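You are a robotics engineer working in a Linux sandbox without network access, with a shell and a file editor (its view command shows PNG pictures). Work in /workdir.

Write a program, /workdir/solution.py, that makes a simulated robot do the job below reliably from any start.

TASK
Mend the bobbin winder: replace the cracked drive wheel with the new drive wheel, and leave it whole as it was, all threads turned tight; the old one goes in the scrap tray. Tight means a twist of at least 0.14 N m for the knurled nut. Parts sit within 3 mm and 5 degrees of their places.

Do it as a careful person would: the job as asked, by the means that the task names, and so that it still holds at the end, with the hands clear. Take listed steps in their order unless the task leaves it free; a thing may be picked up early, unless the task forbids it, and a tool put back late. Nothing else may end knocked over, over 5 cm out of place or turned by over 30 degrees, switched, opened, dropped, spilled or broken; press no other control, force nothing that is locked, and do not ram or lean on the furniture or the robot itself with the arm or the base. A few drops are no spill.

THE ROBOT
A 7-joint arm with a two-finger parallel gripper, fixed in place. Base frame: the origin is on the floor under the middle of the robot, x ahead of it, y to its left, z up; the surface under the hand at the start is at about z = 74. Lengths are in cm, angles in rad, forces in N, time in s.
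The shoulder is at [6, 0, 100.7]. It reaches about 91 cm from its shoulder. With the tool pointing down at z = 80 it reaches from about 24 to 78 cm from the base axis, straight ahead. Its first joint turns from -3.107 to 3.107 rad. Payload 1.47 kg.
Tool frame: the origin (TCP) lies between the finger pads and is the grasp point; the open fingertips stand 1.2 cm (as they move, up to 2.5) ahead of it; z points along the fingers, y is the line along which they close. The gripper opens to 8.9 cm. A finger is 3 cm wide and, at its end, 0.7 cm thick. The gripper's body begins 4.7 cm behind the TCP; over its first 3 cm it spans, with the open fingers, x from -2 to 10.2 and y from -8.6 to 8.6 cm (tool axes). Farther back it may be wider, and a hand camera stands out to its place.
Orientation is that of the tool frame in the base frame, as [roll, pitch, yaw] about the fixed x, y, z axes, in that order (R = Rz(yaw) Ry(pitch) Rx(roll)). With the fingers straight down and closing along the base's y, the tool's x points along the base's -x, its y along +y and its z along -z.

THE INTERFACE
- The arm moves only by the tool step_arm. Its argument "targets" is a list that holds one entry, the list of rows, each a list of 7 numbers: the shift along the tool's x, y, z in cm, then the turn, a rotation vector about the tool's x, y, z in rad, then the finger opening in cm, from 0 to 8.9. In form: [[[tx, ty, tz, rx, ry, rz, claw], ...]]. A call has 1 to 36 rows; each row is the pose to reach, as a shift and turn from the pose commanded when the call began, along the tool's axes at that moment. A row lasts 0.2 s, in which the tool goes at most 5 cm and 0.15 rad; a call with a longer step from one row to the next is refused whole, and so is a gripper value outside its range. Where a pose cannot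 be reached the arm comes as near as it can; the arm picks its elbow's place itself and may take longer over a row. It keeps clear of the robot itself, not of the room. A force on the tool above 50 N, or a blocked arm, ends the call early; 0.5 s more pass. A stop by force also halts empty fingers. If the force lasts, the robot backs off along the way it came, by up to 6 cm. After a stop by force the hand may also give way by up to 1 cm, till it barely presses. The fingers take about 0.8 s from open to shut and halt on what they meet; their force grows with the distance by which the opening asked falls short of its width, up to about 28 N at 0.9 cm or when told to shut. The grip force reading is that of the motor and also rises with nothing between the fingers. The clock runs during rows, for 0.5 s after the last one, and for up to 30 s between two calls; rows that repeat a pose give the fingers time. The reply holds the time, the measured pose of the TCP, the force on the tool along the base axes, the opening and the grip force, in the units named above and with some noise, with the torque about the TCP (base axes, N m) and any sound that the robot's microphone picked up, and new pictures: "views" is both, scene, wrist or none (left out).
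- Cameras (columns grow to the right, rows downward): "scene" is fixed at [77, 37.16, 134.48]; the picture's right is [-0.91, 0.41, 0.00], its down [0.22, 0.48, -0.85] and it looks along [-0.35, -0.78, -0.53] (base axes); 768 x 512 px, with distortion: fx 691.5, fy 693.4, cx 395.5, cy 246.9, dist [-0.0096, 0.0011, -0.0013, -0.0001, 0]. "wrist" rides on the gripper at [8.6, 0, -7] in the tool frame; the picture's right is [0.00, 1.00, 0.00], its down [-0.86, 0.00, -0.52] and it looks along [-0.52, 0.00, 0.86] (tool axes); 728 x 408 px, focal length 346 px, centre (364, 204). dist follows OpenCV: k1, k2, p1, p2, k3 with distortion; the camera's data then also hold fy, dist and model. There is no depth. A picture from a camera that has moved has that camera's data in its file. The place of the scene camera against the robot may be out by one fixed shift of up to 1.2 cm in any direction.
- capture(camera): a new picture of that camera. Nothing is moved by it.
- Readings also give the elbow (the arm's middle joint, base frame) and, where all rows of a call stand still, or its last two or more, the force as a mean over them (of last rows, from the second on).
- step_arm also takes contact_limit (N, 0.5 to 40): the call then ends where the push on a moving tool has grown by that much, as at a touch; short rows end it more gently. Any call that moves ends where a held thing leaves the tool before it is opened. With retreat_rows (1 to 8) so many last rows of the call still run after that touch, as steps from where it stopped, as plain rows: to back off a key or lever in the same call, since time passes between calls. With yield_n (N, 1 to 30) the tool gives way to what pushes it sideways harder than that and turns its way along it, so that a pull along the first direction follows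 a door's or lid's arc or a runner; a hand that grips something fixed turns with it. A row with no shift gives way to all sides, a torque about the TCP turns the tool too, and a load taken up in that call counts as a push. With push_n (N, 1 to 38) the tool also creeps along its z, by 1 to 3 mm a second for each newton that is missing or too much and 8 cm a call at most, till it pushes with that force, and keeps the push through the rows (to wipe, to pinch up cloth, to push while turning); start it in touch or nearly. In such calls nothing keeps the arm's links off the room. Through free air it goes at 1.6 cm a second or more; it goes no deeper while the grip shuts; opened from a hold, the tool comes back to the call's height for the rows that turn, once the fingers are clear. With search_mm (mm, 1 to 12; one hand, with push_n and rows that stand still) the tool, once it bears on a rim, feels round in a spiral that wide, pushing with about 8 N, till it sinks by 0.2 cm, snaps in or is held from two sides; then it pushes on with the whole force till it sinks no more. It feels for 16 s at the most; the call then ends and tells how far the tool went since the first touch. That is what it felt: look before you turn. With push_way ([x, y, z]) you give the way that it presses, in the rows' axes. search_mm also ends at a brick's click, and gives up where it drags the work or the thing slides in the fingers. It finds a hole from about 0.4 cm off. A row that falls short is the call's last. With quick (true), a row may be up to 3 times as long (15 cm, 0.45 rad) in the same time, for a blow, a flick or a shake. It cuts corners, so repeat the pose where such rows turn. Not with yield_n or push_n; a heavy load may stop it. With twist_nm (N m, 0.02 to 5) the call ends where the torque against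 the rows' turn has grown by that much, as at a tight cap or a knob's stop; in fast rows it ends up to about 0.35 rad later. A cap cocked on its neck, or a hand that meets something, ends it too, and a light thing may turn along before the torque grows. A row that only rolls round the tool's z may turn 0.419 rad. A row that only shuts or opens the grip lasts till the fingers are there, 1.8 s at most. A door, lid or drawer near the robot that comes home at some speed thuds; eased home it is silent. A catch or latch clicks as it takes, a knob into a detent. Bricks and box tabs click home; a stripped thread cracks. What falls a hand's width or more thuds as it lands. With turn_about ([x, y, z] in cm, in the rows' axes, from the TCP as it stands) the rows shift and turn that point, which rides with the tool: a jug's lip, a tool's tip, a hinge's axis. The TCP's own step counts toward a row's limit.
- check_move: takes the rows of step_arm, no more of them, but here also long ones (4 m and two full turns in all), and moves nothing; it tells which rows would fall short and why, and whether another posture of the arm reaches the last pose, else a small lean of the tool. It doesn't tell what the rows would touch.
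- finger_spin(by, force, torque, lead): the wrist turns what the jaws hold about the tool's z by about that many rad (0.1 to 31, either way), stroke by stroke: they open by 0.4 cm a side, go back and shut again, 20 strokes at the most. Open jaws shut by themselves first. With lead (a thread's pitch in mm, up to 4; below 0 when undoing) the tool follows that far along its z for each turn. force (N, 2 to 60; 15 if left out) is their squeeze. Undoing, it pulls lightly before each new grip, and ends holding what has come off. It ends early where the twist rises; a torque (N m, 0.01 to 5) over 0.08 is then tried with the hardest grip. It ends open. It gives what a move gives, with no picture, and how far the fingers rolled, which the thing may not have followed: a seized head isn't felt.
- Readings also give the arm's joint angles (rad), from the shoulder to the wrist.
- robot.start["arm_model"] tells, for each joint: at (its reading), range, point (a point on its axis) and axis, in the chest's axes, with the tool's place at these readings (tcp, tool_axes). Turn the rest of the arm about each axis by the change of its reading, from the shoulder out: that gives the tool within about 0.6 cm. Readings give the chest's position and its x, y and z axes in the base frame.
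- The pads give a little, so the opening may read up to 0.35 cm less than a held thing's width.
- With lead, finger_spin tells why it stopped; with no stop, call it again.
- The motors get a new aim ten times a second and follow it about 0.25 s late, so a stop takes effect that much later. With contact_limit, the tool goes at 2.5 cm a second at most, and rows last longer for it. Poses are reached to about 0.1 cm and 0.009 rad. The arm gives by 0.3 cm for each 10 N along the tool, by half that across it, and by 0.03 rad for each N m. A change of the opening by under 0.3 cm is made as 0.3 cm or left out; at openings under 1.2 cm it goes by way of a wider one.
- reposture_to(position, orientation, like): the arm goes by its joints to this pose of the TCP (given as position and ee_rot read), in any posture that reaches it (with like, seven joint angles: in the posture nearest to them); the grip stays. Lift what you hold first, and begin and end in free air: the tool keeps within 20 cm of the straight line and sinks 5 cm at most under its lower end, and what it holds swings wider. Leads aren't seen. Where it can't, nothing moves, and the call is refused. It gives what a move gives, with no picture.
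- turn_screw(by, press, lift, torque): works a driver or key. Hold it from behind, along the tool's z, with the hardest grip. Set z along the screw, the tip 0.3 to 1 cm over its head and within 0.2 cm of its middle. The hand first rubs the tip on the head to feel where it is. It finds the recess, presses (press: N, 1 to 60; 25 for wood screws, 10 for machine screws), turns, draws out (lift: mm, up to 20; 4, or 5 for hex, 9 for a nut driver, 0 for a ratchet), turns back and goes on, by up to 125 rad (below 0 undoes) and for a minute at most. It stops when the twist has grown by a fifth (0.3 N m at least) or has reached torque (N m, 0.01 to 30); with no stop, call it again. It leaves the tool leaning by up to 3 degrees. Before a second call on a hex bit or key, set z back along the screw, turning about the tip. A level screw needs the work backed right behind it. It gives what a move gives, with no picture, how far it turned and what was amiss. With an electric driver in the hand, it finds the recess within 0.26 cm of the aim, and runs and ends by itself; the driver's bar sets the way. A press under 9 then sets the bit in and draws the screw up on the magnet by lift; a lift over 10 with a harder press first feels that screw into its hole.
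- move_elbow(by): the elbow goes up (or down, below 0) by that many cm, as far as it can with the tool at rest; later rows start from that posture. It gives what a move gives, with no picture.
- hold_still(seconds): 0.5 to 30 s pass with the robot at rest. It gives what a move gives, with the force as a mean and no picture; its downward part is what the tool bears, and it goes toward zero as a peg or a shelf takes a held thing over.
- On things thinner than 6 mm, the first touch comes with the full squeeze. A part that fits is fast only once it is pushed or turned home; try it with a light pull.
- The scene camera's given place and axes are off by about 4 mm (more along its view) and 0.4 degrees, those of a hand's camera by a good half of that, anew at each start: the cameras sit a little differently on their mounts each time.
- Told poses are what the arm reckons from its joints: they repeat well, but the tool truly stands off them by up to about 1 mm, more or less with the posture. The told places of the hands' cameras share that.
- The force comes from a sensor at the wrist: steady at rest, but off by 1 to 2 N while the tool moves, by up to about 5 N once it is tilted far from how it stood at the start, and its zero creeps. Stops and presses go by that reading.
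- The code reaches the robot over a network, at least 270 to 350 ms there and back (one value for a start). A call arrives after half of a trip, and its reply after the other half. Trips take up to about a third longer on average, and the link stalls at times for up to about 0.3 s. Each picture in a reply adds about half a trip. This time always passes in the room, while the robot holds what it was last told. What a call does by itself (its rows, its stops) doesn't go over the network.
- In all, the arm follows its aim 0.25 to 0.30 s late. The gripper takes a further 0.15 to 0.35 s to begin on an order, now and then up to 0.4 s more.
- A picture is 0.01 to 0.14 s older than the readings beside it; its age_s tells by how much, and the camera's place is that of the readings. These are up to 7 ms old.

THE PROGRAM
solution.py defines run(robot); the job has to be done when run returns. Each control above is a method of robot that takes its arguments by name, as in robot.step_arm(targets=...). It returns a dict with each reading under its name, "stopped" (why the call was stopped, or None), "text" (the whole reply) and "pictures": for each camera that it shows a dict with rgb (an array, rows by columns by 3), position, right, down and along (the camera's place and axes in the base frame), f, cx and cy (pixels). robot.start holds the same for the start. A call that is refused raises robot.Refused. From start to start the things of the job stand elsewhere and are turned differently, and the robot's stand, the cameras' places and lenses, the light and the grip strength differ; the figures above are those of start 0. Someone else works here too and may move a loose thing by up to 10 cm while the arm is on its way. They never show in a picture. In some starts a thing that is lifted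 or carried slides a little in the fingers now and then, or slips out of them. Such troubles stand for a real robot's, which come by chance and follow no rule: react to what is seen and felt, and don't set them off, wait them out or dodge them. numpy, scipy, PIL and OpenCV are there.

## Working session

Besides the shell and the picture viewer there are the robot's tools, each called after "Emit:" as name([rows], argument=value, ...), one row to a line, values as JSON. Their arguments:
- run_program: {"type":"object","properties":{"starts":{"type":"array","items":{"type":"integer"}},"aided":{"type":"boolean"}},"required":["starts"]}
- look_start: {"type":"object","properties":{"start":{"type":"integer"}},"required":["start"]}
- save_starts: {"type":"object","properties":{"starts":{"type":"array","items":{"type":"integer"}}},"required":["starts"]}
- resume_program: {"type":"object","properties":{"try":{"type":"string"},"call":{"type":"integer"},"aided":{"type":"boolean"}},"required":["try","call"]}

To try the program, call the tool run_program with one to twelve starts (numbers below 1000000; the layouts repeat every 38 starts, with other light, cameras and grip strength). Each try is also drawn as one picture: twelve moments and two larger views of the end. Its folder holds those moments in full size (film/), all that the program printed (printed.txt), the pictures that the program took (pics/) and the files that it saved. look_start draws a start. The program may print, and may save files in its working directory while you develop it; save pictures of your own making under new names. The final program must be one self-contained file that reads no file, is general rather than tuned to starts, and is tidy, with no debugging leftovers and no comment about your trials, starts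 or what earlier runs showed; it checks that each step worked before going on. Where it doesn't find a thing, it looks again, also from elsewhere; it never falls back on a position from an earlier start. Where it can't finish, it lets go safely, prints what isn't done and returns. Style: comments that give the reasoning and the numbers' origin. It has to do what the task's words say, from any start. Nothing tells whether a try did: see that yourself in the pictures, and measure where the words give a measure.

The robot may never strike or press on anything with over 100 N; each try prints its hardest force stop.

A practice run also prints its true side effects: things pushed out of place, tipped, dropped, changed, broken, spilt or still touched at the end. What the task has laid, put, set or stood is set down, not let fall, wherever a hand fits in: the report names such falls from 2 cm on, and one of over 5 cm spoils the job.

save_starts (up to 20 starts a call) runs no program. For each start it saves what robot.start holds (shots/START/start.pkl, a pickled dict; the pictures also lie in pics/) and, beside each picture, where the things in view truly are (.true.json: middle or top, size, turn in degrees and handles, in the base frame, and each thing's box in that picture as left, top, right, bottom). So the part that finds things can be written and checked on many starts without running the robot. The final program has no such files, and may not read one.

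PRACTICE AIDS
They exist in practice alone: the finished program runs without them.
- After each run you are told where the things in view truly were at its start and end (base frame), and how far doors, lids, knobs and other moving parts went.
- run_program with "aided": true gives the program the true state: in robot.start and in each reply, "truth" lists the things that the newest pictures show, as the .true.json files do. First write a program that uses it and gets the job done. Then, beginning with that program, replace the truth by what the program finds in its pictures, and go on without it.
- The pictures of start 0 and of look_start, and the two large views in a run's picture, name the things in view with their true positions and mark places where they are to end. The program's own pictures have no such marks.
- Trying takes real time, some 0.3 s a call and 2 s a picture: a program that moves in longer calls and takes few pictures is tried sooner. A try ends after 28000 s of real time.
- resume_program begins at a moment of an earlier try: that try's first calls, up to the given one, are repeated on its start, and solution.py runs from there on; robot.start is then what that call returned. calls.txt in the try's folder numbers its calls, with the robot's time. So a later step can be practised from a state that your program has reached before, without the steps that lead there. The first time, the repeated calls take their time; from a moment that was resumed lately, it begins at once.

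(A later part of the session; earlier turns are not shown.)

View /tmp/a.png

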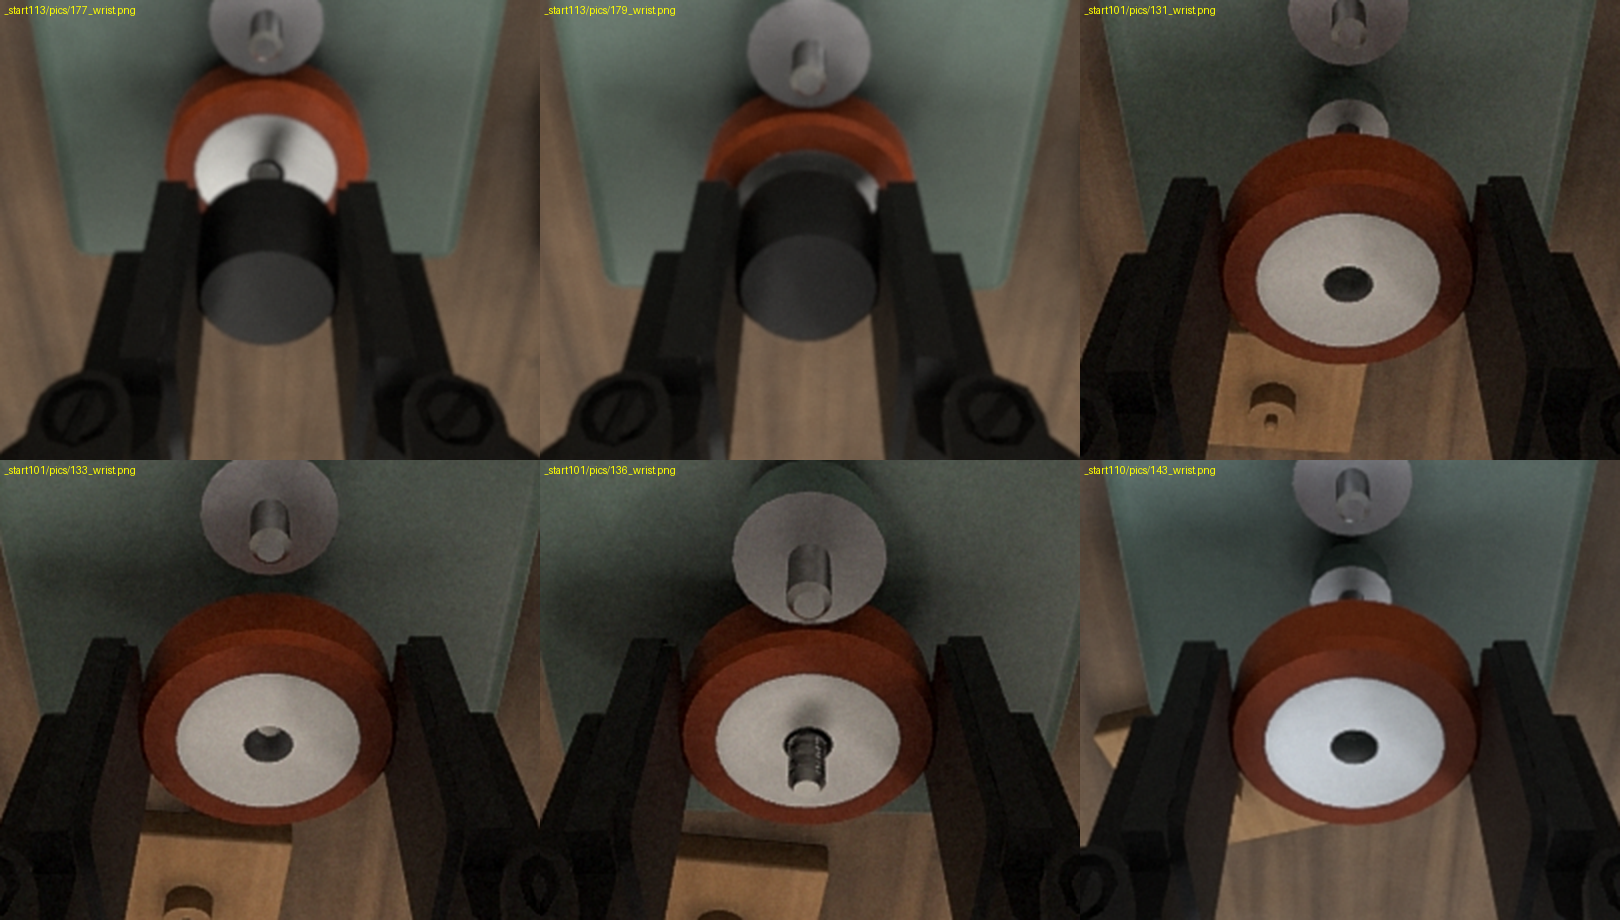

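```bash
cd /workdir && ls -la . dev && cat dev/mk.sh && sed -n 1,420p dev/main.py
```

```text
.:
total 92
drwxr-xr-x  7 agent agent  4096 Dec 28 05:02 .
drwxr-xr-x 22 root  root   4096 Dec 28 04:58 ..
drwxr-xr-x  2 agent agent  4096 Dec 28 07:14 dev
drwxr-xr-x  2 agent agent  4096 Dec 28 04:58 pics
drwxr-xr-x 56 agent agent  4096 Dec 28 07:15 runs
drwxr-xr-x 40 agent agent  4096 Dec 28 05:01 shots
-rw-r--r--  1 agent agent 63162 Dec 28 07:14 solution.py
drwxr-xr-x  3 agent agent  4096 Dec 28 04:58 start0

dev:
total 284
drwxr-xr-x 2 agent agent  4096 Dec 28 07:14 .
drwxr-xr-x 7 agent agent  4096 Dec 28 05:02 ..
-rw-r--r-- 1 agent agent  7640 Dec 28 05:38 aided.py
-rw-r--r-- 1 agent agent  2564 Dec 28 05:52 b1.py
-rw-r--r-- 1 agent agent  2162 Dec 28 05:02 base.py
-rw-r--r-- 1 agent agent  1469 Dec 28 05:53 c1.py
-rw-r--r-- 1 agent agent  1527 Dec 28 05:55 c2.py
-rw-r--r-- 1 agent agent  1115 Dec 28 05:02 e1.py
-rw-r--r-- 1 agent agent   772 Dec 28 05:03 e2.py
-rw-r--r-- 1 agent agent   528 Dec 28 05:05 e3.py
-rw-r--r-- 1 agent agent  2370 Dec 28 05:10 e4.py
-rw-r--r-- 1 agent agent  1171 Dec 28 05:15 e5.py
-rw-r--r-- 1 agent agent   686 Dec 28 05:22 e6.py
-rw-r--r-- 1 agent agent  1345 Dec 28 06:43 lib.py
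-rw-r--r-- 1 agent agent  1395 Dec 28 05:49 m1.py
-rw-r--r-- 1 agent agent 58167 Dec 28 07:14 main.py
-rw-r--r-- 1 agent agent 45270 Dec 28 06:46 main_v1.py
-rw-r--r-- 1 agent agent 46895 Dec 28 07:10 main_v2.py
-rwxr-xr-x 1 agent agent   143 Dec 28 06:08 mk.sh
-rw-r--r-- 1 agent agent   763 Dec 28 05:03 mont.py
-rw-r--r-- 1 agent agent  2310 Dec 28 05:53 mounts.pkl
-rwxr-xr-x 1 agent agent   286 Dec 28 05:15 pp.sh
-rw-r--r-- 1 agent agent  1049 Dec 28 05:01 sheet.py
-rw-r--r-- 1 agent agent  1839 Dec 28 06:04 t1.py
-rw-r--r-- 1 agent agent  2110 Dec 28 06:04 t2.py
-rw-r--r-- 1 agent agent  1444 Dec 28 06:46 t3.py
-rw-r--r-- 1 agent agent   293 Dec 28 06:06 t4.py
-rw-r--r-- 1 agent agent  1029 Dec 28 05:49 vis0.py
-rw-r--r-- 1 agent agent  4065 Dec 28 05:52 vis1.py
-rw-r--r-- 1 agent agent  4407 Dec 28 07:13 wrap.py
-rw-r--r-- 1 agent agent   588 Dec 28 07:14 x_flip.py
-rw-r--r-- 1 agent agent   770 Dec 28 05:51 z1.py
-rw-r--r-- 1 agent agent  1087 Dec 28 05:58 z2.py
#!/bin/bash
cd /workdir; cat dev/main.py dev/wrap.py $1 > solution.py; python -m pyflakes dev/main.py 2>/dev/null; python -c "import solution"
"""Mend the bobbin winder: swap its cracked drive wheel for the new one.

The nut is spun off and set aside, the cracked wheel is laid in the scrap
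tray, the new wheel is slid onto the stud and the nut is spun back on, tight.
Every part is looked for just before it is needed and every step is checked by
sight or touch, so a part that was moved or has slipped is simply fetched anew.

Lengths are in cm and angles in rad. A pose is (x, y, z, heading) in the base
frame. Sizes and colours of the things were measured in wrist pictures.
"""
from collections import namedtuple
from contextlib import suppress

import cv2
import numpy as np
from scipy.optimize import least_squares
from scipy.spatial.transform import Rotation

UP = np.array([0.0, 0.0, 1.0])
TRIES = 5                   # attempts at any one step

# ------------------------------------------------------------------ the things

NEAR, WHOLE, FAR = 1, 0, -1


class Standing(namedtuple('Standing', 'rims solids')):
    """Level circles that show as edges, and upright cylinders that may hide them.

    A rim is (x, z, radius, side), a solid (x, bottom, top, radius). Of a
    cylinder's outline the camera sees the near half of the lower rim and the
    far half of the upper one; the rims lie a chamfer off the faces.
    """

    def outline(self, eye):
        """Points and tangents of the edges that are seen from `eye`."""
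        points, tangents = [], []
        for x, z, radius, side in self.rims:
            rim = circle(x, 0, z, radius, int(24 + 24 * radius))
            outward = (rim - [x, 0, z]) / radius
            keep = side * np.sum(outward * (eye - rim), axis=1) >= 0
            for solid_x, bottom, top, solid_radius in self.solids:
                if top > z + 0.3 and not (solid_x == x and bottom < z):
                    climb = (np.linspace(max(bottom, z), top, 6) - z) / (eye[2] - z)
                    sight_lines = rim[:, None] + climb[:, None] * (eye - rim)[:, None]
                    keep &= apart(sight_lines, [solid_x, 0]).min(axis=1) > solid_radius + 0.1
            points.append(rim[keep])
            tangents.append(np.cross(UP, outward[keep]))
        return np.vstack(points), np.vstack(tangents)


class Lying(namedtuple('Lying', 'radius length')):
    """A cylinder on its side, along x."""

    def outline(self, eye):
        """Half of each rim (the far half, if that end's face is in sight) and the two flanks."""
        axis, middle = level(0), self.radius * UP
        outward = np.roll(circle(0, 0, 0, 1, 54), 1, axis=1)
        facing = outward @ (eye - middle) > self.radius
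        points, tangents = [], []
        for end in (-1, 1):
            arc = outward[facing != (end * eye[0] > self.length / 2)]
            points.append(middle + end * self.length / 2 * axis + self.radius * arc)
            tangents.append(np.cross(axis, arc))
        run = np.linspace(-0.4, 0.4, 11)[:, None] * self.length * axis
        for flank in outward[facing != np.roll(facing, 1)]:
            points.append(middle + self.radius * flank + run)
            tangents.append(np.broadcast_to(axis, run.shape))
        return np.vstack(points), np.vstack(tangents)


def stack(*layers):
    """One standing shape from (shape, height) pairs."""
    return Standing(tuple((x, z + h, r, side) for s, h in layers for x, z, r, side in s.rims),
                    tuple((x, lo + h, hi + h, r) for s, h in layers for x, lo, hi, r in s.solids))


# Loose parts have their origin in the middle of the underside.
WHEEL_SHAPE = Standing(((0, 1.4, 1.51, WHOLE), (0, 1.18, 2.18, FAR), (0, 0.18, 2.18, NEAR)),
                       ((0, 0, 1.4, 2.2),))
NUT_SHAPE = Standing(((0, 1.82, 1.12, NEAR), (0, 1.69, 1.19, FAR), (0, 0.08, 1.27, NEAR)),
                     ((0, 0, 1.8, 1.27),))

Part = namedtuple('Part', 'name shape width height')
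NUT = Part('knurled nut', NUT_SHAPE, 2.5, 1.8)
TOPPLED = Part('knurled nut', Lying(1.24, 1.7), 2.5, 2.5)
OLD = Part('cracked drive wheel', WHEEL_SHAPE, 4.4, 1.4)
NEW = Part('new drive wheel', WHEEL_SHAPE, 4.4, 1.4)
NUTS = (NUT, TOPPLED)       # the one nut, on an end or on its side
HOLE = 0.25                 # least darkness of its hole
PITCH = 0.1                 # of its thread, an M6
TIGHT = 0.25                # N m: well over the 0.14 asked, and under the 0.3 at which the pads slip

# The winder's origin is where its stud leaves the collar that the wheel sits
# on; its x runs through the bobbin spindle, which the wheel drives.
SEAT = 6.2                  # the collar's top over the table
STUD = 2.3                  # the stud's top over the collar
CASE_SIZE, CASE_MIDDLE, CASE_TOP = (20.0, 11.0), 5.0, 5.0
SPINDLE = Standing(((3.37, 1.1, 1.1, WHOLE),), ((3.37, -1.0, 1.1, 1.1), (3.37, 1.1, STUD, 0.32)))
COLLAR = Standing(((0, 0, 0.9, WHOLE),), ((0, 0, STUD, 0.32),))
BARE = stack((SPINDLE, 0), (COLLAR, 0))
WITH_WHEEL = stack((SPINDLE, 0), (WHEEL_SHAPE, 0))
COMPLETE = stack((WITH_WHEEL, 0), (NUT_SHAPE, OLD.height))
# What stands on the case (x, y, top over the collar, radius).
POSTS = {'stud': (0, 0, STUD, 0.9), 'spindle': (3.37, 0, STUD, 1.1),
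         'button': (7.0, -3.0, 0.5, 1.0), 'cone': (11.6, 1.2, 3.8, 1.3)}

TRAY_SIZE, TRAY_RIM, TRAY_FLOOR = (13.0, 10.0), 3.0, 0.4
BLOCK_RADIUS, BLOCK_TOP, PEG_SEAT = 4.2, 1.0, 2.1   # the new wheel's stand

# Heights of the TCP over the table.
TRAVEL = 15.0               # a held part passes 2 cm over the cone, the winder's highest point
OVERVIEW = 36.0             # the fingertips pass 7 cm over the leaflet's ridge


class Unfinished(Exception):
    """The job cannot be carried on."""


class Setback(Exception):
    """An attempt has failed, but the step may be tried again."""


def level(heading):
    return np.array([np.cos(heading), np.sin(heading), 0.0])


def place(points, pose):
    """From a thing's own frame to the base frame."""
    return np.asarray(points, float) @ Rotation.from_rotvec(pose[3] * UP).as_matrix().T + pose[:3]


def unplace(points, pose):
    return (np.asarray(points, float) - pose[:3]) @ Rotation.from_rotvec(pose[3] * UP).as_matrix()


def circle(x, y, z, radius, count=24):
    angle = np.linspace(0, 2 * np.pi, count, endpoint=False)
    return np.c_[x + radius * np.cos(angle), y + radius * np.sin(angle), np.full(count, float(z))]


def rectangle(x, size, z):
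    run, ends = np.linspace(-0.5, 0.5, 41), np.full(41, 0.5)
    xy = np.vstack([np.c_[run, ends], np.c_[run, -ends], np.c_[ends, run], np.c_[-ends, run]])
    return np.c_[xy * size + [x, 0], np.full(len(xy), float(z))]


def apart(a, b):
    """Distance as seen from above."""
    return np.linalg.norm(np.asarray(a)[..., :2] - np.asarray(b)[..., :2], axis=-1)


def wrapped(angle):
    return (angle + np.pi) % (2 * np.pi) - np.pi


# ---------------------------------------------------------------------- seeing

class View:
    """A picture with its camera, and its colours relative to the table's wood."""

    def __init__(self, picture, mount=np.zeros(6), fingers=()):
        left, _, right = np.linalg.svd(np.array([picture[k] for k in ('right', 'down', 'along')]).T)
        self.told = np.array(picture['position'], float), left @ right
        self.focal, self.centre = picture['f'], np.array([picture['cx'], picture['cy']])
        self.remount(mount)
        rgb = picture['rgb'].astype(np.float32)
        self.size = np.array(rgb.shape[1::-1])
        self.fingers = self.filled(cv2.convexHull(self.project(f).astype(np.int32)) for f in fingers)
        # The square root evens out the grain between dark and bright places.
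        self.tone = cv2.GaussianBlur(np.sqrt(rgb + 4), (0, 0), 0.8)
        # Log ratios do not change with brightness, and taking off the wood's
        # own (the prevailing warm colour) cancels the cast of lamp and camera.
        r, g, b = np.moveaxis(np.log(cv2.GaussianBlur(rgb, (0, 0), 1.2) + 3), 2, 0)
        colour = np.dstack([r - g, b - g, g])
        warm = (r - b > 0.25) & (r - g < 0.4) & (g > 3.6)
        self.colour = colour - np.median(colour[warm] if warm.any() else colour[0], axis=0)
        red, blue, light = np.moveaxis(self.colour, 2, 0)
        # Typical (red, blue, light): winder (-0.33, 0.14, 0.3), tray (0.4, 0.17, -0.1),
        # paper (-0.16, 0.14, 0.9), nut (-0.18, 0.2, -0.5). Below -1 colours get vague.
        self.wood = (abs(red) < 0.1) & (abs(blue) < 0.1) & (light > -1)
        self.teal = (red < -0.26) & (light > -0.9)
        shaded_wall = (red > 0.5) & (blue > -0.1)
        self.crimson = (red > 0.2) & (blue > 0.05) & (light > -1) | shaded_wall
        self.paper = (red > -0.26) & (red < -0.08) & (blue > 0.05) & (light > 0.45)
        black = (red > -0.3) & (red < 0.1) & (light < -1.3)
        self.charcoal = (red > -0.27) & (red < -0.08) & (blue > 0.08) & (light < 0.1) | black

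    def remount(self, mount):
        """Correct the told camera by a shift and a turn along its own axes."""
        eye, axes = self.told
        self.eye = eye + axes @ mount[:3]
        self.axes = axes @ Rotation.from_rotvec(mount[3:]).as_matrix()

    def project(self, points):
        seen = (points - self.eye) @ self.axes
        return seen[..., :2] / np.maximum(seen[..., 2:], 1e-3) * self.focal + self.centre

    def on_plane(self, pixels, z):
        rays = np.insert((pixels - self.centre) / self.focal, 2, 1.0, axis=-1) @ self.axes.T
        return self.eye + rays * (z - self.eye[2]) / np.minimum(rays[..., 2:], -1e-3)

    def shows(self, pixels, margin=3):
        inside = ((pixels >= margin) & (pixels < self.size - 1 - margin)).all(axis=-1)
        return inside & (self.sample(self.fingers, pixels) == 0)

    @staticmethod
    def sample(image, pixels):
        grid = pixels.reshape(-1, pixels.shape[-2], 2).astype(np.float32)
        values = cv2.remap(image.astype(np.float32, copy=False), grid, None, cv2.INTER_LINEAR,
                           borderMode=cv2.BORDER_REPLICATE)
        return values.reshape(pixels.shape[:-1] + image.shape[2:])

    def contrast(self, pixels, normals):
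        """Change of colour across the given pixels, along the given directions."""
        step = self.sample(self.tone, pixels + normals) - self.sample(self.tone, pixels - normals)
        return np.linalg.norm(step, axis=-1)

    def colour_at(self, points):
        return np.median(self.sample(self.colour, self.project(points)), axis=0)

    def patches(self, mask, z, least):
        """Convex outlines of the mask's patches of over `least` cm2 on the plane z."""
        clean = cv2.morphologyEx(mask.astype(np.uint8), cv2.MORPH_OPEN, np.ones((3, 3), np.uint8))
        for contour in cv2.findContours(clean, cv2.RETR_EXTERNAL, cv2.CHAIN_APPROX_SIMPLE)[0]:
            pixels = cv2.convexHull(contour)[:, 0]
            if cv2.contourArea(contour) > 200:
                points = self.on_plane(pixels, z)
                area = cv2.contourArea(points[:, :2].astype(np.float32))
                if area > least:
                    yield pixels, points, area

    def filled(self, outlines):
        mask = np.zeros(self.size[::-1], np.uint8)
        for pixels in outlines:
            cv2.fillConvexPoly(mask, pixels, 1)
        return mask

    def leaflet(self, table):
        """Mask of the leaflet, with the drawings on it that look like the real things."""
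        return self.filled(pixels for pixels, _, _ in self.patches(self.paper, table, 60))


def box_around(points):
    """Pose (x along the long side) and size of the tightest rectangle."""
    (x, y), size, degrees = cv2.minAreaRect(points[:, :2].astype(np.float32))
    heading = np.radians(degrees) + (np.pi / 2 if size[1] > size[0] else 0)
    return np.array([x, y, points[0, 2], heading]), np.array([max(size), min(size)])


def case_in(view, table):
    """The winder's case: the teal patch with wood around it (drawings have paper)."""
    best, best_score = None, 0
    for pixels, points, area in view.patches(view.teal, table + CASE_TOP, 40):
        inside = view.filled([pixels])
        around = cv2.dilate(inside, np.ones((21, 21), np.uint8)) > inside
        on_wood = view.wood[around].mean() if around.any() else 0
        score = on_wood * min(area, np.prod(CASE_SIZE))
        if on_wood > 0.25 and area < 3 * np.prod(CASE_SIZE) and score > best_score:
            best, best_score = box_around(points)[0], score
    return best


def tray_in(view, table):
    """The tray's pose and whether all of it is in view, or (None, False)."""
    found = [patch for patch in view.patches(view.crimson, table + TRAY_RIM, 30)
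             if patch[2] < 2 * np.prod(TRAY_SIZE)]
    if not found:
        return None, False
    pose, size = box_around(max(found, key=lambda patch: patch[2])[1])
    return pose - np.r_[TRAY_RIM * UP, 0], bool(np.all(abs(size - TRAY_SIZE) < 1.2))


def visible_rims(view, shape, pose):
    """Points of the shape's edges that the camera sees, their pixels and normals."""
    points, tangents = shape.outline(unplace(view.eye, pose))
    pixels = view.project(place(points, pose))
    along = view.project(place(points + 0.01 * tangents, pose)) - pixels
    normals = np.c_[-along[:, 1], along[:, 0]]
    return points, pixels, normals / (np.linalg.norm(normals, axis=1, keepdims=True) + 1e-9)


class Edges:
    """The strongest edges within `reach` pixels of where a shape's rims should be."""

    def __init__(self, view, shape, pose, reach):
        points, pixels, normals = visible_rims(view, shape, pose)
        steps = np.arange(-reach, reach + 0.01, 0.25)
        profile = view.contrast(pixels[:, None] + steps[:, None] * normals[:, None], normals[:, None])
        peak, strength = profile.argmax(axis=1), profile.max(axis=1)
        crest = np.clip(profile - 0.7 * strength[:, None], 1e-9, None)
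        offset = crest @ steps / crest.sum(axis=1)
        # The grain alone makes a contrast of up to about 0.5.
        shown = view.shows(pixels)
        good = shown & (strength > 0.5) & (peak > 0) & (peak < len(steps) - 1)
        # What the fingers hide is not held against a fit, up to a quarter of the rims.
        self.view, self.count = view, max(shown.sum(), 0.75 * len(points))
        self.points, self.normals = points[good], normals[good]
        self.pixels = (pixels + offset[:, None] * normals)[good]
        self.weights = np.minimum(strength[good] / 2, 1)

    def misses(self, pose):
        return np.sum((self.view.project(place(self.points, pose)) - self.pixels) * self.normals, axis=1)

    def agreement(self, pose):
        """The share of the rims that has an edge within a pixel."""
        return np.sum(abs(self.misses(pose)) < 1) / self.count


def robust_fit(residuals, start):
    """Least squares in which whatever is more than half a pixel off counts less."""
    return least_squares(residuals, start, loss='soft_l1', f_scale=0.5, max_nfev=30).x


def fit_pose(edge_sets, start, height, leeway):
    """The pose that suits the edges best; z is drawn to `height`, known to `leeway`."""
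    def residuals(pose):
        priors = (pose - [*start[:2], height, start[3]]) / [10, 10, leeway, 0.1]
        return np.concatenate([e.misses(pose) * e.weights for e in edge_sets] + [priors / 2])
    return robust_fit(residuals, start)


def fit_mount(edge_sets, start, leeway):
    """Pose of a shape and error of the camera's mount, from views at several turns of the hand.

    The mount's error turns with the hand while the shape stays, which tells
    the two apart. It is known to be about 0.25 cm and 0.3 degrees.
    """
    prior, spread = np.r_[start, np.zeros(6)], [10, 10, leeway, 0.1] + [0.25] * 3 + [0.005] * 3

    def residuals(guess):
        for edges in edge_sets:
            edges.view.remount(guess[4:])
        misses = [e.misses(guess[:4]) * e.weights for e in edge_sets]
        return np.concatenate(misses + [(guess - prior) / spread / 2])
    result = robust_fit(residuals, prior)
    residuals(result)
    return result[:4], result[4:]


Sighting = namedtuple('Sighting', 'pose quality edges')
SURE = 0.6                  # true fits agree on 0.7 to 1 of their rims, chance ones on under 0.5


def best_of(sightings):
    return max(sightings, key=lambda seen: seen.quality, default=None)


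def peaks(grid, score, window, least=-np.inf):
    """The grid's points that score highest within a window around them, the best first."""
    top = (score == cv2.dilate(score, np.ones((window, window), np.uint8))) & (score > least)
    return grid[top][np.argsort(-score[top])]


def measure(view, shape, guess, reach, leeway=0.3, ways=np.eye(3)[:2]):
    """Fit a shape that lies within `reach` of the guess along two ways (level, unless given)."""
    points, _, normals = visible_rims(view, shape, guess)
    pixel = np.linalg.norm(view.eye - guess[:3]) / view.focal
    step = max(pixel, 0.05)
    run = np.arange(-reach, reach + step, step)
    shifts = np.dstack(np.meshgrid(run, run)) @ ways
    pixels = view.project(place(points, guess) + shifts[:, :, None])
    # The root keeps a few strong edges from outvoting a complete outline.
    fits = (np.sqrt(view.contrast(pixels, normals)) * view.shows(pixels)).mean(axis=-1)
    # Edges in the background can still make a false peak, so several are followed up.
    found = []
    for shift in peaks(shifts, fits, 5)[:4]:
        start = pose = guess + np.r_[shift, 0]
        for slack in (0.14, 0.1, 0.07):     # cm; well under the gap between two rims
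            edges = Edges(view, shape, pose, max(1.5, round(slack / pixel)))
            pose = fit_pose([edges], pose, start[2], leeway)
        found.append(Sighting(pose, edges.agreement(pose), edges))
        if found[-1].quality > 0.9:
            break
    return best_of(found)


def has_colours_of(part, view, pose):
    """The nut is dark and grey; wheels have a pale hub in an orange (new) or brown tyre."""
    if part in NUTS:
        return view.sample(view.charcoal, view.project(circle(*pose[:2], pose[2] + 1.6, 0.7))).mean() > 0.6
    x, y, top = pose[:3] + part.height * UP
    _, hub_blue, hub_light = view.colour_at(circle(x, y, top, 0.85))
    tyre_red, tyre_blue, tyre_light = view.colour_at(circle(x, y, top, 1.85))
    return hub_blue + hub_light > tyre_blue + tyre_light + 0.25 and (tyre_red > 0.12) == (part is NEW)


def hole_darkness(view, part, pose):
    """How much darker the middle of the nut's top (lying: its +x end) is than the rest of it."""
    def light(radius):
        ring = circle(0, 0, NUT.height / 2, radius)
        points = (ring if part is NUT else np.roll(ring, 1, axis=1)) + part.height / 2 * UP
        return view.sample(view.colour, view.project(place(points, pose)))[:, 2]
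    return np.median(light(0.75)) - light(0.15).min()


def candidates(view, part, z, table):
    """Places on the plane z with a spot like the part, the likeliest first."""
    cell, height = 0.2, 1.4                 # a wheel's top, and well inside the nut however it lies
    run = np.arange(-40, 40, cell)
    middle = view.on_plane(view.centre, z + height)
    grid = middle + np.dstack([*np.meshgrid(run, run), np.zeros((len(run), len(run)))])
    pixels = view.project(grid)
    radius = np.hypot(*np.mgrid[-15:16, -15:16]) * cell
    if part in NUTS:
        image, inner, outer = view.charcoal, radius < 1.2, (radius > 1.9) & (radius < 2.7)
    else:                                   # in blue light both tyres are dark, the hubs bright
        image, inner, outer = view.colour[..., 1:].sum(axis=2), radius < 1.3, (radius > 1.6) & (radius < 2.1)
    score = cv2.filter2D(view.sample(image, pixels), -1, inner / inner.sum() - outer / outer.sum())
    score[~view.shows(pixels, 8) | (view.sample(view.leaflet(table), pixels) > 0)] = 0
    return peaks(grid, score, 15, 0.3 if part in NUTS else 0.15) - height * UP


def part_in(view, part, winder, block):
    """The best sighting of a part that rests on the table or on one of the things."""
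    table = winder[2] - SEAT

    def can_lie(point, support):
        local = unplace(point[:3], winder)
        if apart(local, POSTS['cone']) < 2.2:           # its black foot looks like the nut
```

```bash
cd /workdir && sed -n 420,820p dev/main.py
```

```text
        if apart(local, POSTS['cone']) < 2.2:           # its black foot looks like the nut
            return False
        if support >= SEAT:
            return apart(local, POSTS['stud']) < 1.0
        if support == BLOCK_TOP:
            return block is not None and apart(point, block) < BLOCK_RADIUS
        over_case = np.all(abs(local[:2] - [CASE_MIDDLE, 0]) < np.divide(CASE_SIZE, 2))
        return over_case == (support == CASE_TOP) and apart(local, POSTS['stud']) > 1.8

    # On the stud, the nut rests on its top or thread; a wheel may catch on the spindle.
    others = {NUT: (BLOCK_TOP, SEAT + OLD.height, SEAT + STUD), TOPPLED: (BLOCK_TOP,)}
    headings = np.arange(12) * np.pi / 12 if part is TOPPLED else [0]
    found = []
    for support in (0, CASE_TOP, *others.get(part, (PEG_SEAT, SEAT, SEAT + 1.2))):
        points = [p for p in candidates(view, part, table + support, table) if can_lie(p, support)]
        for point in points[:3 if part in NUTS else 8]:
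            seen = best_of(measure(view, part.shape, np.r_[point, h], 0.9, leeway=0.05) for h in headings)
            if seen.quality > SURE and has_colours_of(part, view, seen.pose) and can_lie(seen.pose, support):
                found.append(seen)
    return best_of(found)


# ---------------------------------------------------------------------- moving

SHOULDER = np.array([6.0, 0.0, 100.7])
# From the arm's model: with the fingers down the wrist's centre is 7.6 nearer than the
# TCP and 24.7 above it. It gets 64.9 from the shoulder at most; 0.4 is kept in hand.
WRIST_IN, WRIST_UP, STRETCH = 7.6, 24.7, 64.5
WRIST_RANGE = 2.6           # of the last joint; nearer its stops the elbow swings out
PAD_HALF_WIDTH = 1.5
PLAY = 1.2                  # how much wider than a part the fingers open to pass it

# Held 0.7 off the pads' middle, the nut stands out of their lower corner when the hand
# leans. A cylinder of its shape falls over from 52 degrees on, and back up from 38.
TIPPING_SHIFT, TIPPING_LEAN = 0.7, np.radians(64)

# The hand's heading, the TCP's shift from the part along that, and the width held.
Grip = namedtuple('Grip', 'yaw shift width')


def tip_reach(opening):
    """How far the fingertips stand ahead of the TCP: they swing on 5.5 cm links."""
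    return np.sqrt(5.5 ** 2 - (opening / 2 - 0.9) ** 2) - 3.0


def grip_height(part):
    """The TCP over a part's underside such that the shut fingertips stay 0.3 above that."""
    return tip_reach(part.width) + 0.3


def azimuth(point):
    return np.arctan2(*(point[:2] - SHOULDER[:2])[::-1])


def drawn_in(point):
    """The point, brought as near as it must be for the fingers to hang straight down there."""
    reach = np.sqrt(STRETCH ** 2 - (point[2] + WRIST_UP - SHOULDER[2]) ** 2) + WRIST_IN
    return point - max(apart(point, SHOULDER) - reach, 0) * level(azimuth(point))


def within_reach(point):
    """The same, but by lowering the point as long as that gains anything."""
    rise = np.sqrt(max(STRETCH ** 2 - (apart(point, SHOULDER) - WRIST_IN) ** 2, 9.0 ** 2))
    return drawn_in(np.r_[point[:2], min(point[2], SHOULDER[2] + rise - WRIST_UP)])


def wrist_angle(point, yaw):
    """About what the last joint reads with the fingers down over a point."""
    return wrapped(azimuth(point) - yaw)


def tool_axes(yaw, lean):
    """Fingers down and the camera's side (x) at a heading; a lean lifts that side."""
    upright = np.column_stack([level(yaw), -level(yaw + np.pi / 2), -UP])
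    return upright @ Rotation.from_rotvec([0, lean, 0]).as_matrix()


def gap_to(obstacles, pose, boxes):
    """Least gap between top points and boxes (x from, x to, |y| from, |y| to, underside)."""
    x, y, z = unplace(obstacles, pose).T
    gaps = [np.maximum.reduce([x0 - x, x - x1, y0 - abs(y), abs(y) - y1])[z > underside]
            for x0, x1, y0, y1, underside in boxes]
    return np.concatenate(gaps).min(initial=99)


def clearance(obstacles, tcp, yaw, opening):
    """Room for the hand, lowered to `tcp`: its fingertips, fingers, links and body."""
    half = opening / 2
    return gap_to(obstacles, np.r_[tcp, yaw],
                  [(-PAD_HALF_WIDTH, PAD_HALF_WIDTH, half - 0.8, half + 0.7, -2.35),
                   (-PAD_HALF_WIDTH, PAD_HALF_WIDTH, 0, half + 1.5, -0.5),
                   (-2, 2, 0, half + 3.5, 1.5), (-2, 10.2, 0, 8.6, 4.2)])


def sight_gap(obstacles, point, yaw):
    """Room for the camera's slanting line of sight to a part, from just above it."""
    return gap_to(obstacles, np.r_[point[:3], yaw], [(0, 2.8, 0, 1.2, 2.2), (0, 4.4, 0, 1.2, 4.0)])


class Arm:
    """Moves in base-frame terms. Rows count from the commanded pose, so that is tracked."""

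    def __init__(self, robot):
        self.robot, self.opening, self.lean = robot, 8.9, 0.0
        self.held, self.grip = None, None
        self.read(robot.start)
        self.rebase()

    def read(self, reply):
        self.reply, self.joints = reply, reply['joint angles']
        self.at = np.array(reply['position'], float)
        self.axes = Rotation.from_euler('xyz', reply['ee_rot']).as_matrix()
        self.width = reply['grip_width']
        if self.held and self.width < self.grip.width - 0.6:
            name, self.held = self.held.name, None
            self.rebase()
            raise Setback(f'the {name} slipped out of the fingers')
        return reply['stopped'] or ''

    def send(self, control, **arguments):
        """Run one of the robot's controls. Gives the reason why it stopped, if it did."""
        try:
            return self.read(control(**arguments))
        except self.robot.Refused as refusal:
            raise Setback(f'a move was refused ({refusal})') from None

    def call(self, control, **arguments):
        """The same for routines after which the robot holds the pose that it is in."""
        stopped = self.send(control, **arguments)
        self.rebase()
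        return stopped

    def rebase(self):
        self.aim, self.aim_axes = self.at.copy(), self.axes.copy()

    @property
    def yaw(self):
        return np.arctan2(self.aim_axes[1, 0], self.aim_axes[0, 0])

    def held_pose(self):
        """Where the held part is if it has not slid."""
        return np.r_[self.at - self.grip.shift * level(self.yaw) - grip_height(self.held) * UP, self.yaw]

    def fingers(self):
        """Corners of the two fingers, which widen toward their knuckles."""
        half, tip = self.width / 2, tip_reach(self.width)
        outline = [(0, 0), (0.7, 0), (1.5, 3.3), (3.2, 5.5), (0, 6.5)]
        corners = np.array([[x, half + out, tip - back] for out, back in outline
                            for x in (-PAD_HALF_WIDTH, PAD_HALF_WIDTH)])
        return [self.at + (corners * [1, side, 1]) @ self.axes.T for side in (1, -1)]

    def rows(self, shift, turn, count, **limits):
        rows = [[*map(float, np.r_[shift, turn] * (k + 1) / count), float(self.opening)]
                for k in range(count)]
        return self.send(self.robot.step_arm, targets=[rows], **limits)

    def turn(self, yaw):
        """Roll to a heading, the way round that keeps the last joint within its stops."""
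        short = wrapped(self.yaw - yaw)
        ends_at = self.joints[6] + short
        angle = short + 2 * np.pi * np.round((wrist_angle(self.at, yaw) - ends_at) / (2 * np.pi))
        if abs(angle) < 0.3:                # so little is left to the next move
            return
        if self.rows(np.zeros(3), angle * UP, int(np.ceil(abs(angle) / 0.35))):
            self.rebase()
            raise Setback('the hand met something as it turned')
        self.aim_axes = self.aim_axes @ Rotation.from_rotvec(angle * UP).as_matrix()

    def move(self, target, yaw=None, step=3.0, touch=None):
        """Go straight to a point. With `touch` (N), stop on contact and say whether that came."""
        axes = tool_axes(self.yaw if yaw is None else yaw, self.lean)
        limits = {'contact_limit': touch} if touch else {}
        # After a search the commanded pose may lie off the measured one: hence a second go.
        for tolerance in (0.4, 1.0):
            way, turn = target - self.aim, Rotation.from_matrix(self.aim_axes.T @ axes).as_rotvec()
            count = np.ceil(max(np.linalg.norm(way) / step, np.linalg.norm(turn) / 0.12))
            stopped = self.rows(self.aim_axes.T @ way, turn, int(np.clip(count, 1, 36)), **limits)
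            if touch and 'as much as was asked' in stopped:
                # The commanded pose stays on the line of the rows.
                share = np.clip((self.at - self.aim) @ way / max(way @ way, 1e-9), 0, 1)
                self.aim = self.aim + share * way
                self.aim_axes = self.aim_axes @ Rotation.from_rotvec(share * turn).as_matrix()
                return True
            if not stopped and np.linalg.norm(self.at - target) < tolerance:
                self.aim, self.aim_axes = np.array(target, float), axes
                return False
            self.rebase()
            if stopped:
                break
        raise Setback(stopped or 'the place is out of reach')

    def to_height(self, z, **how):
        return self.move(np.r_[self.aim[:2], z], **how)

    def lean_by(self, angle):
        self.lean = angle
        self.move(self.aim)

    def settle(self, target, yaw):
        """Go to a point and take out what the arm misses it by (it has 0.1 cm of play)."""
        for _ in range(3):
            self.move(target, yaw)
            askew = Rotation.from_matrix(self.axes.T @ self.aim_axes).magnitude()
            if np.linalg.norm(self.at - target) < 0.08 and askew < 0.008:
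                return
            self.rebase()
        self.move(target, yaw)

    def jaws(self, opening):
        self.opening = opening
        if opening > 0:
            self.held = None
        self.rows(np.zeros(3), np.zeros(3), 2)

    def feel_in(self):
        """Press with 10 N and circle by up to 4 mm until the held part sinks."""
        self.call(self.robot.step_arm, targets=[[[0.0] * 7] * 4], push_n=10, search_mm=4)

    def spin(self, way, torque):
        """Turn the nut by up to 20 strokes, following its thread. Gives the stop and the rise."""
        self.held = None
        stopped = self.call(self.robot.finger_spin, by=31.0 * way, force=15, torque=torque,
                            lead=10 * PITCH * way)
        self.opening = self.width
        return stopped, -PITCH * self.reply.get('fingers rolled', 0) / (2 * np.pi)


# --------------------------------------------------------------------- the job

class Job:
    def __init__(self, robot):
        self.robot, self.arm = robot, Arm(robot)
        self.table = 74.0                   # as told; corrected by touching the winder
        self.mount = np.zeros(6)            # the wrist camera's error
        self.winder = self.tray = self.block = None
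        self.leaflet = np.empty((0, 3))
        self.bare_spots = []
        self.last_seen = {}                 # poses of the parts that are not in the hand
        self.nut_top = None                 # the nut's height when tight, by touch

    def retry(self, step):
        """Run a step until it gets through without a setback."""
        for _ in range(TRIES):
            try:
                return step()
            except Setback as setback:
                print(f'Setback: {setback}.')
                reason = str(setback)
                self.free_hand()
        raise Unfinished(reason)

    # ---- getting about

    def look(self):
        picture = self.robot.capture(camera='wrist')['pictures']['wrist']
        return View(picture, self.mount, self.arm.fingers())

    @property
    def work_yaw(self):
        """The fingers close across the winder, clear of the spindle."""
        heading = self.winder[3]
        return heading if abs(wrist_angle(self.winder, heading)) < WRIST_RANGE else heading + np.pi

    def rise(self, height=TRAVEL):
        """Go up to at least that height over the table, and hang the fingers straight."""
        arm = self.arm
        top = within_reach(np.r_[arm.aim[:2], self.table + height])
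        if top[2] > arm.aim[2] + 0.2:
            arm.move(top)
        if arm.lean:
            arm.lean_by(0.0)

    def travel(self, point, yaw, height=TRAVEL):
        """Go to a height over a point, passing above everything but the leaflet."""
        arm = self.arm
        goal = within_reach(np.r_[point[:2], self.table + height])
        self.rise(max(height, TRAVEL))
        # The camera swings out as the hand turns: do that at the end farther from the
        # leaflet. But travelling with the last joint at its stop would twist the whole arm.
        here, there = (apart(self.leaflet, p).min(initial=99) for p in (arm.aim, goal))
        if here >= there or abs(arm.joints[6]) > WRIST_RANGE + 0.2:
            arm.turn(yaw)
        if abs(arm.joints[2]) > 0.6:        # the upper arm has rolled and let the elbow down
            arm.call(self.robot.move_elbow, by=10.0)
        arm.move(within_reach(np.r_[goal[:2], max(arm.aim[2], goal[2])]))
        arm.turn(yaw)
        if arm.aim[2] > goal[2] + 0.01 or abs(wrapped(arm.yaw - yaw)) > 1e-3:
            arm.move(goal, yaw)

    def overview(self, point):
        """Look at the surroundings of a point from high up, from the robot's side."""
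        arm, yaw = self.arm, azimuth(point) - 2.5
        # The camera looks back at a slant, so the hand stands 14 cm off the point.
        goal = drawn_in(np.r_[point[:2], self.table + OVERVIEW] + 14 * level(yaw))
        self.rise()
        if not arm.held:
            arm.opening = 8.9               # the fingers hide least when wide open
        arm.move(drawn_in(np.r_[arm.aim[:2], goal[2]]))
        # Going by the joints also brings the elbow up, wherever it was.
        like = [azimuth(goal), 0, 0, 1.6, 0, 1.4, wrist_angle(goal, yaw)]
        with suppress(Setback):             # then the view from here has to do
            arm.call(self.robot.reposture_to, position=goal.tolist(),
                     orientation=[np.pi, 0.0, float(wrapped(yaw))], like=[float(q) for q in like])
        return self.look()

    def wider_views(self, point):
        """Overviews of a point, then from around it, since things hide behind one another."""
        for shift in (0 * UP, *(16 * level(azimuth(point) + k * np.pi / 2) for k in range(4))):
            yield self.overview(point[:3] + shift)

    def obstacles(self, but=None, leaflet=True):
        """Top points of all that the hand has to keep off."""
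        found = [place(rectangle(CASE_MIDDLE, CASE_SIZE, CASE_TOP - SEAT), self.winder)]
        found += [place(circle(*post), self.winder) for post in POSTS.values()]
        if leaflet:
            found.append(self.leaflet)
        if self.tray is not None:
            found.append(place(rectangle(0, TRAY_SIZE, TRAY_RIM), self.tray))
        if self.block is not None:
            found.append(circle(*self.block[:2], self.table + BLOCK_TOP, BLOCK_RADIUS))
        found += [circle(*at[:2], at[2] + part.height, part.width / 2)
                  for part, at in self.last_seen.items() if part is not but]
        return np.vstack(found)

    def by_ease(self, point, yaws, limit=WRIST_RANGE):
        """Those headings that the hand can take over a point, the nearest to the usual first."""
        usual = wrist_angle(point, self.work_yaw)
        return sorted((yaw for yaw in yaws if abs(wrist_angle(point, yaw)) < limit),
                      key=lambda yaw: abs(wrist_angle(point, yaw) - usual))

    def headings(self, point):
        """Headings to choose from, every 15 degrees; over the stud there is only the usual one."""
        count = 1 if apart(point, self.winder) < 0.5 else 24
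        return self.by_ease(point, self.work_yaw + np.arange(count) * np.pi / 12, np.pi if count == 1 else WRIST_RANGE)

    def roomiest(self, part, point, grips):
        """The first grip that has 1 cm of room around the hand, else the one with the most."""
        obstacles = self.obstacles(but=part)

        def room(grip):
            tcp = point[:3] + grip.shift * level(grip.yaw) + grip_height(part) * UP
            return min(clearance(obstacles, tcp, grip.yaw, grip.width + PLAY), 1.0)
        return max(grips, key=room)

    def clear_view(self, part, point, yaws):
        """The first heading from which nothing hides the part, else the best."""
        obstacles = self.obstacles(but=part, leaflet=False)
        above = point[:3] + (TRAVEL - SEAT) * UP
        return max(yaws, key=lambda yaw: (clearance(self.leaflet, above, yaw, 8.9) > 0,
                                          min(sight_gap(obstacles, point, yaw), 0.0)))

    # ---- finding things

    def find_winder(self):
        """Find the winder from high up: where the fixed camera shows it, else all around."""
        hints = [case_in(View(self.robot.capture(camera='scene')['pictures']['scene']), self.table)]
        if self.winder is not None:
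            hints.append(self.winder)
        ahead = azimuth(self.arm.at)
        hints += [SHOULDER + 52 * level(ahead + turn) for turn in (0, 0.6, 1.2, -0.6, -1.2)]
        for case in hints:
            for _ in range(2):              # the second look is centred on what the first showed
                if case is not None:
                    view = self.overview(case)
                    case = case_in(view, self.table)
                if case is not None and self.take_stock(view, case):
                    return view
        raise Unfinished('the winder is not to be seen')

    def take_stock(self, view, case):
        """Find which end of the case the stud is on, and note what stands around."""
        ends = [np.r_[case[:2] - CASE_MIDDLE * level(heading)[:2], self.table + SEAT, heading]
                for heading in (case[3], case[3] + np.pi)]
        seen = best_of(measure(view, shape, end, 2.0, leeway=0.05)
                       for end in ends for shape in (COMPLETE, WITH_WHEEL, BARE))
        if seen.quality < SURE:
            return False
        self.winder = np.r_[seen.pose[:2], self.table + SEAT, seen.pose[3]]
        # The table that the leaflet covers or hides counts as taken, to any height.
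        rows, columns = np.nonzero(view.leaflet(self.table)[::5, ::5])
        self.leaflet = view.on_plane(5.0 * np.c_[columns, rows], self.table) + 50 * UP
        tray, _ = tray_in(view, self.table)
        self.tray = self.tray if tray is None else tray

        def bare(point):
            pixels = view.project(np.vstack([circle(*point, radius) for radius in (1.5, 3, 5)]))
            return view.shows(pixels).all() and view.sample(view.wood, pixels).mean() > 0.95

        # The arm reaches 24 to 78 cm from its base; keep well inside that.
        around = np.vstack([circle(*self.winder[:2], 0, radius, 36) for radius in (12, 15, 18, 22)])
        self.bare_spots = [point for point in around
                           if 42 < apart(point, [0, 0]) < 68 and bare(point + self.table * UP)]
        return True

    def sight_winder(self, *shapes):
        """Measure the stud, with what should be on it, from just above: the winder is loose."""
        for _ in range(3):
            self.travel(self.winder, self.work_yaw)
            view = self.look()
            seen = best_of(measure(view, shape, self.winder, 1.2) for shape in shapes)
            if seen.quality > SURE:
```

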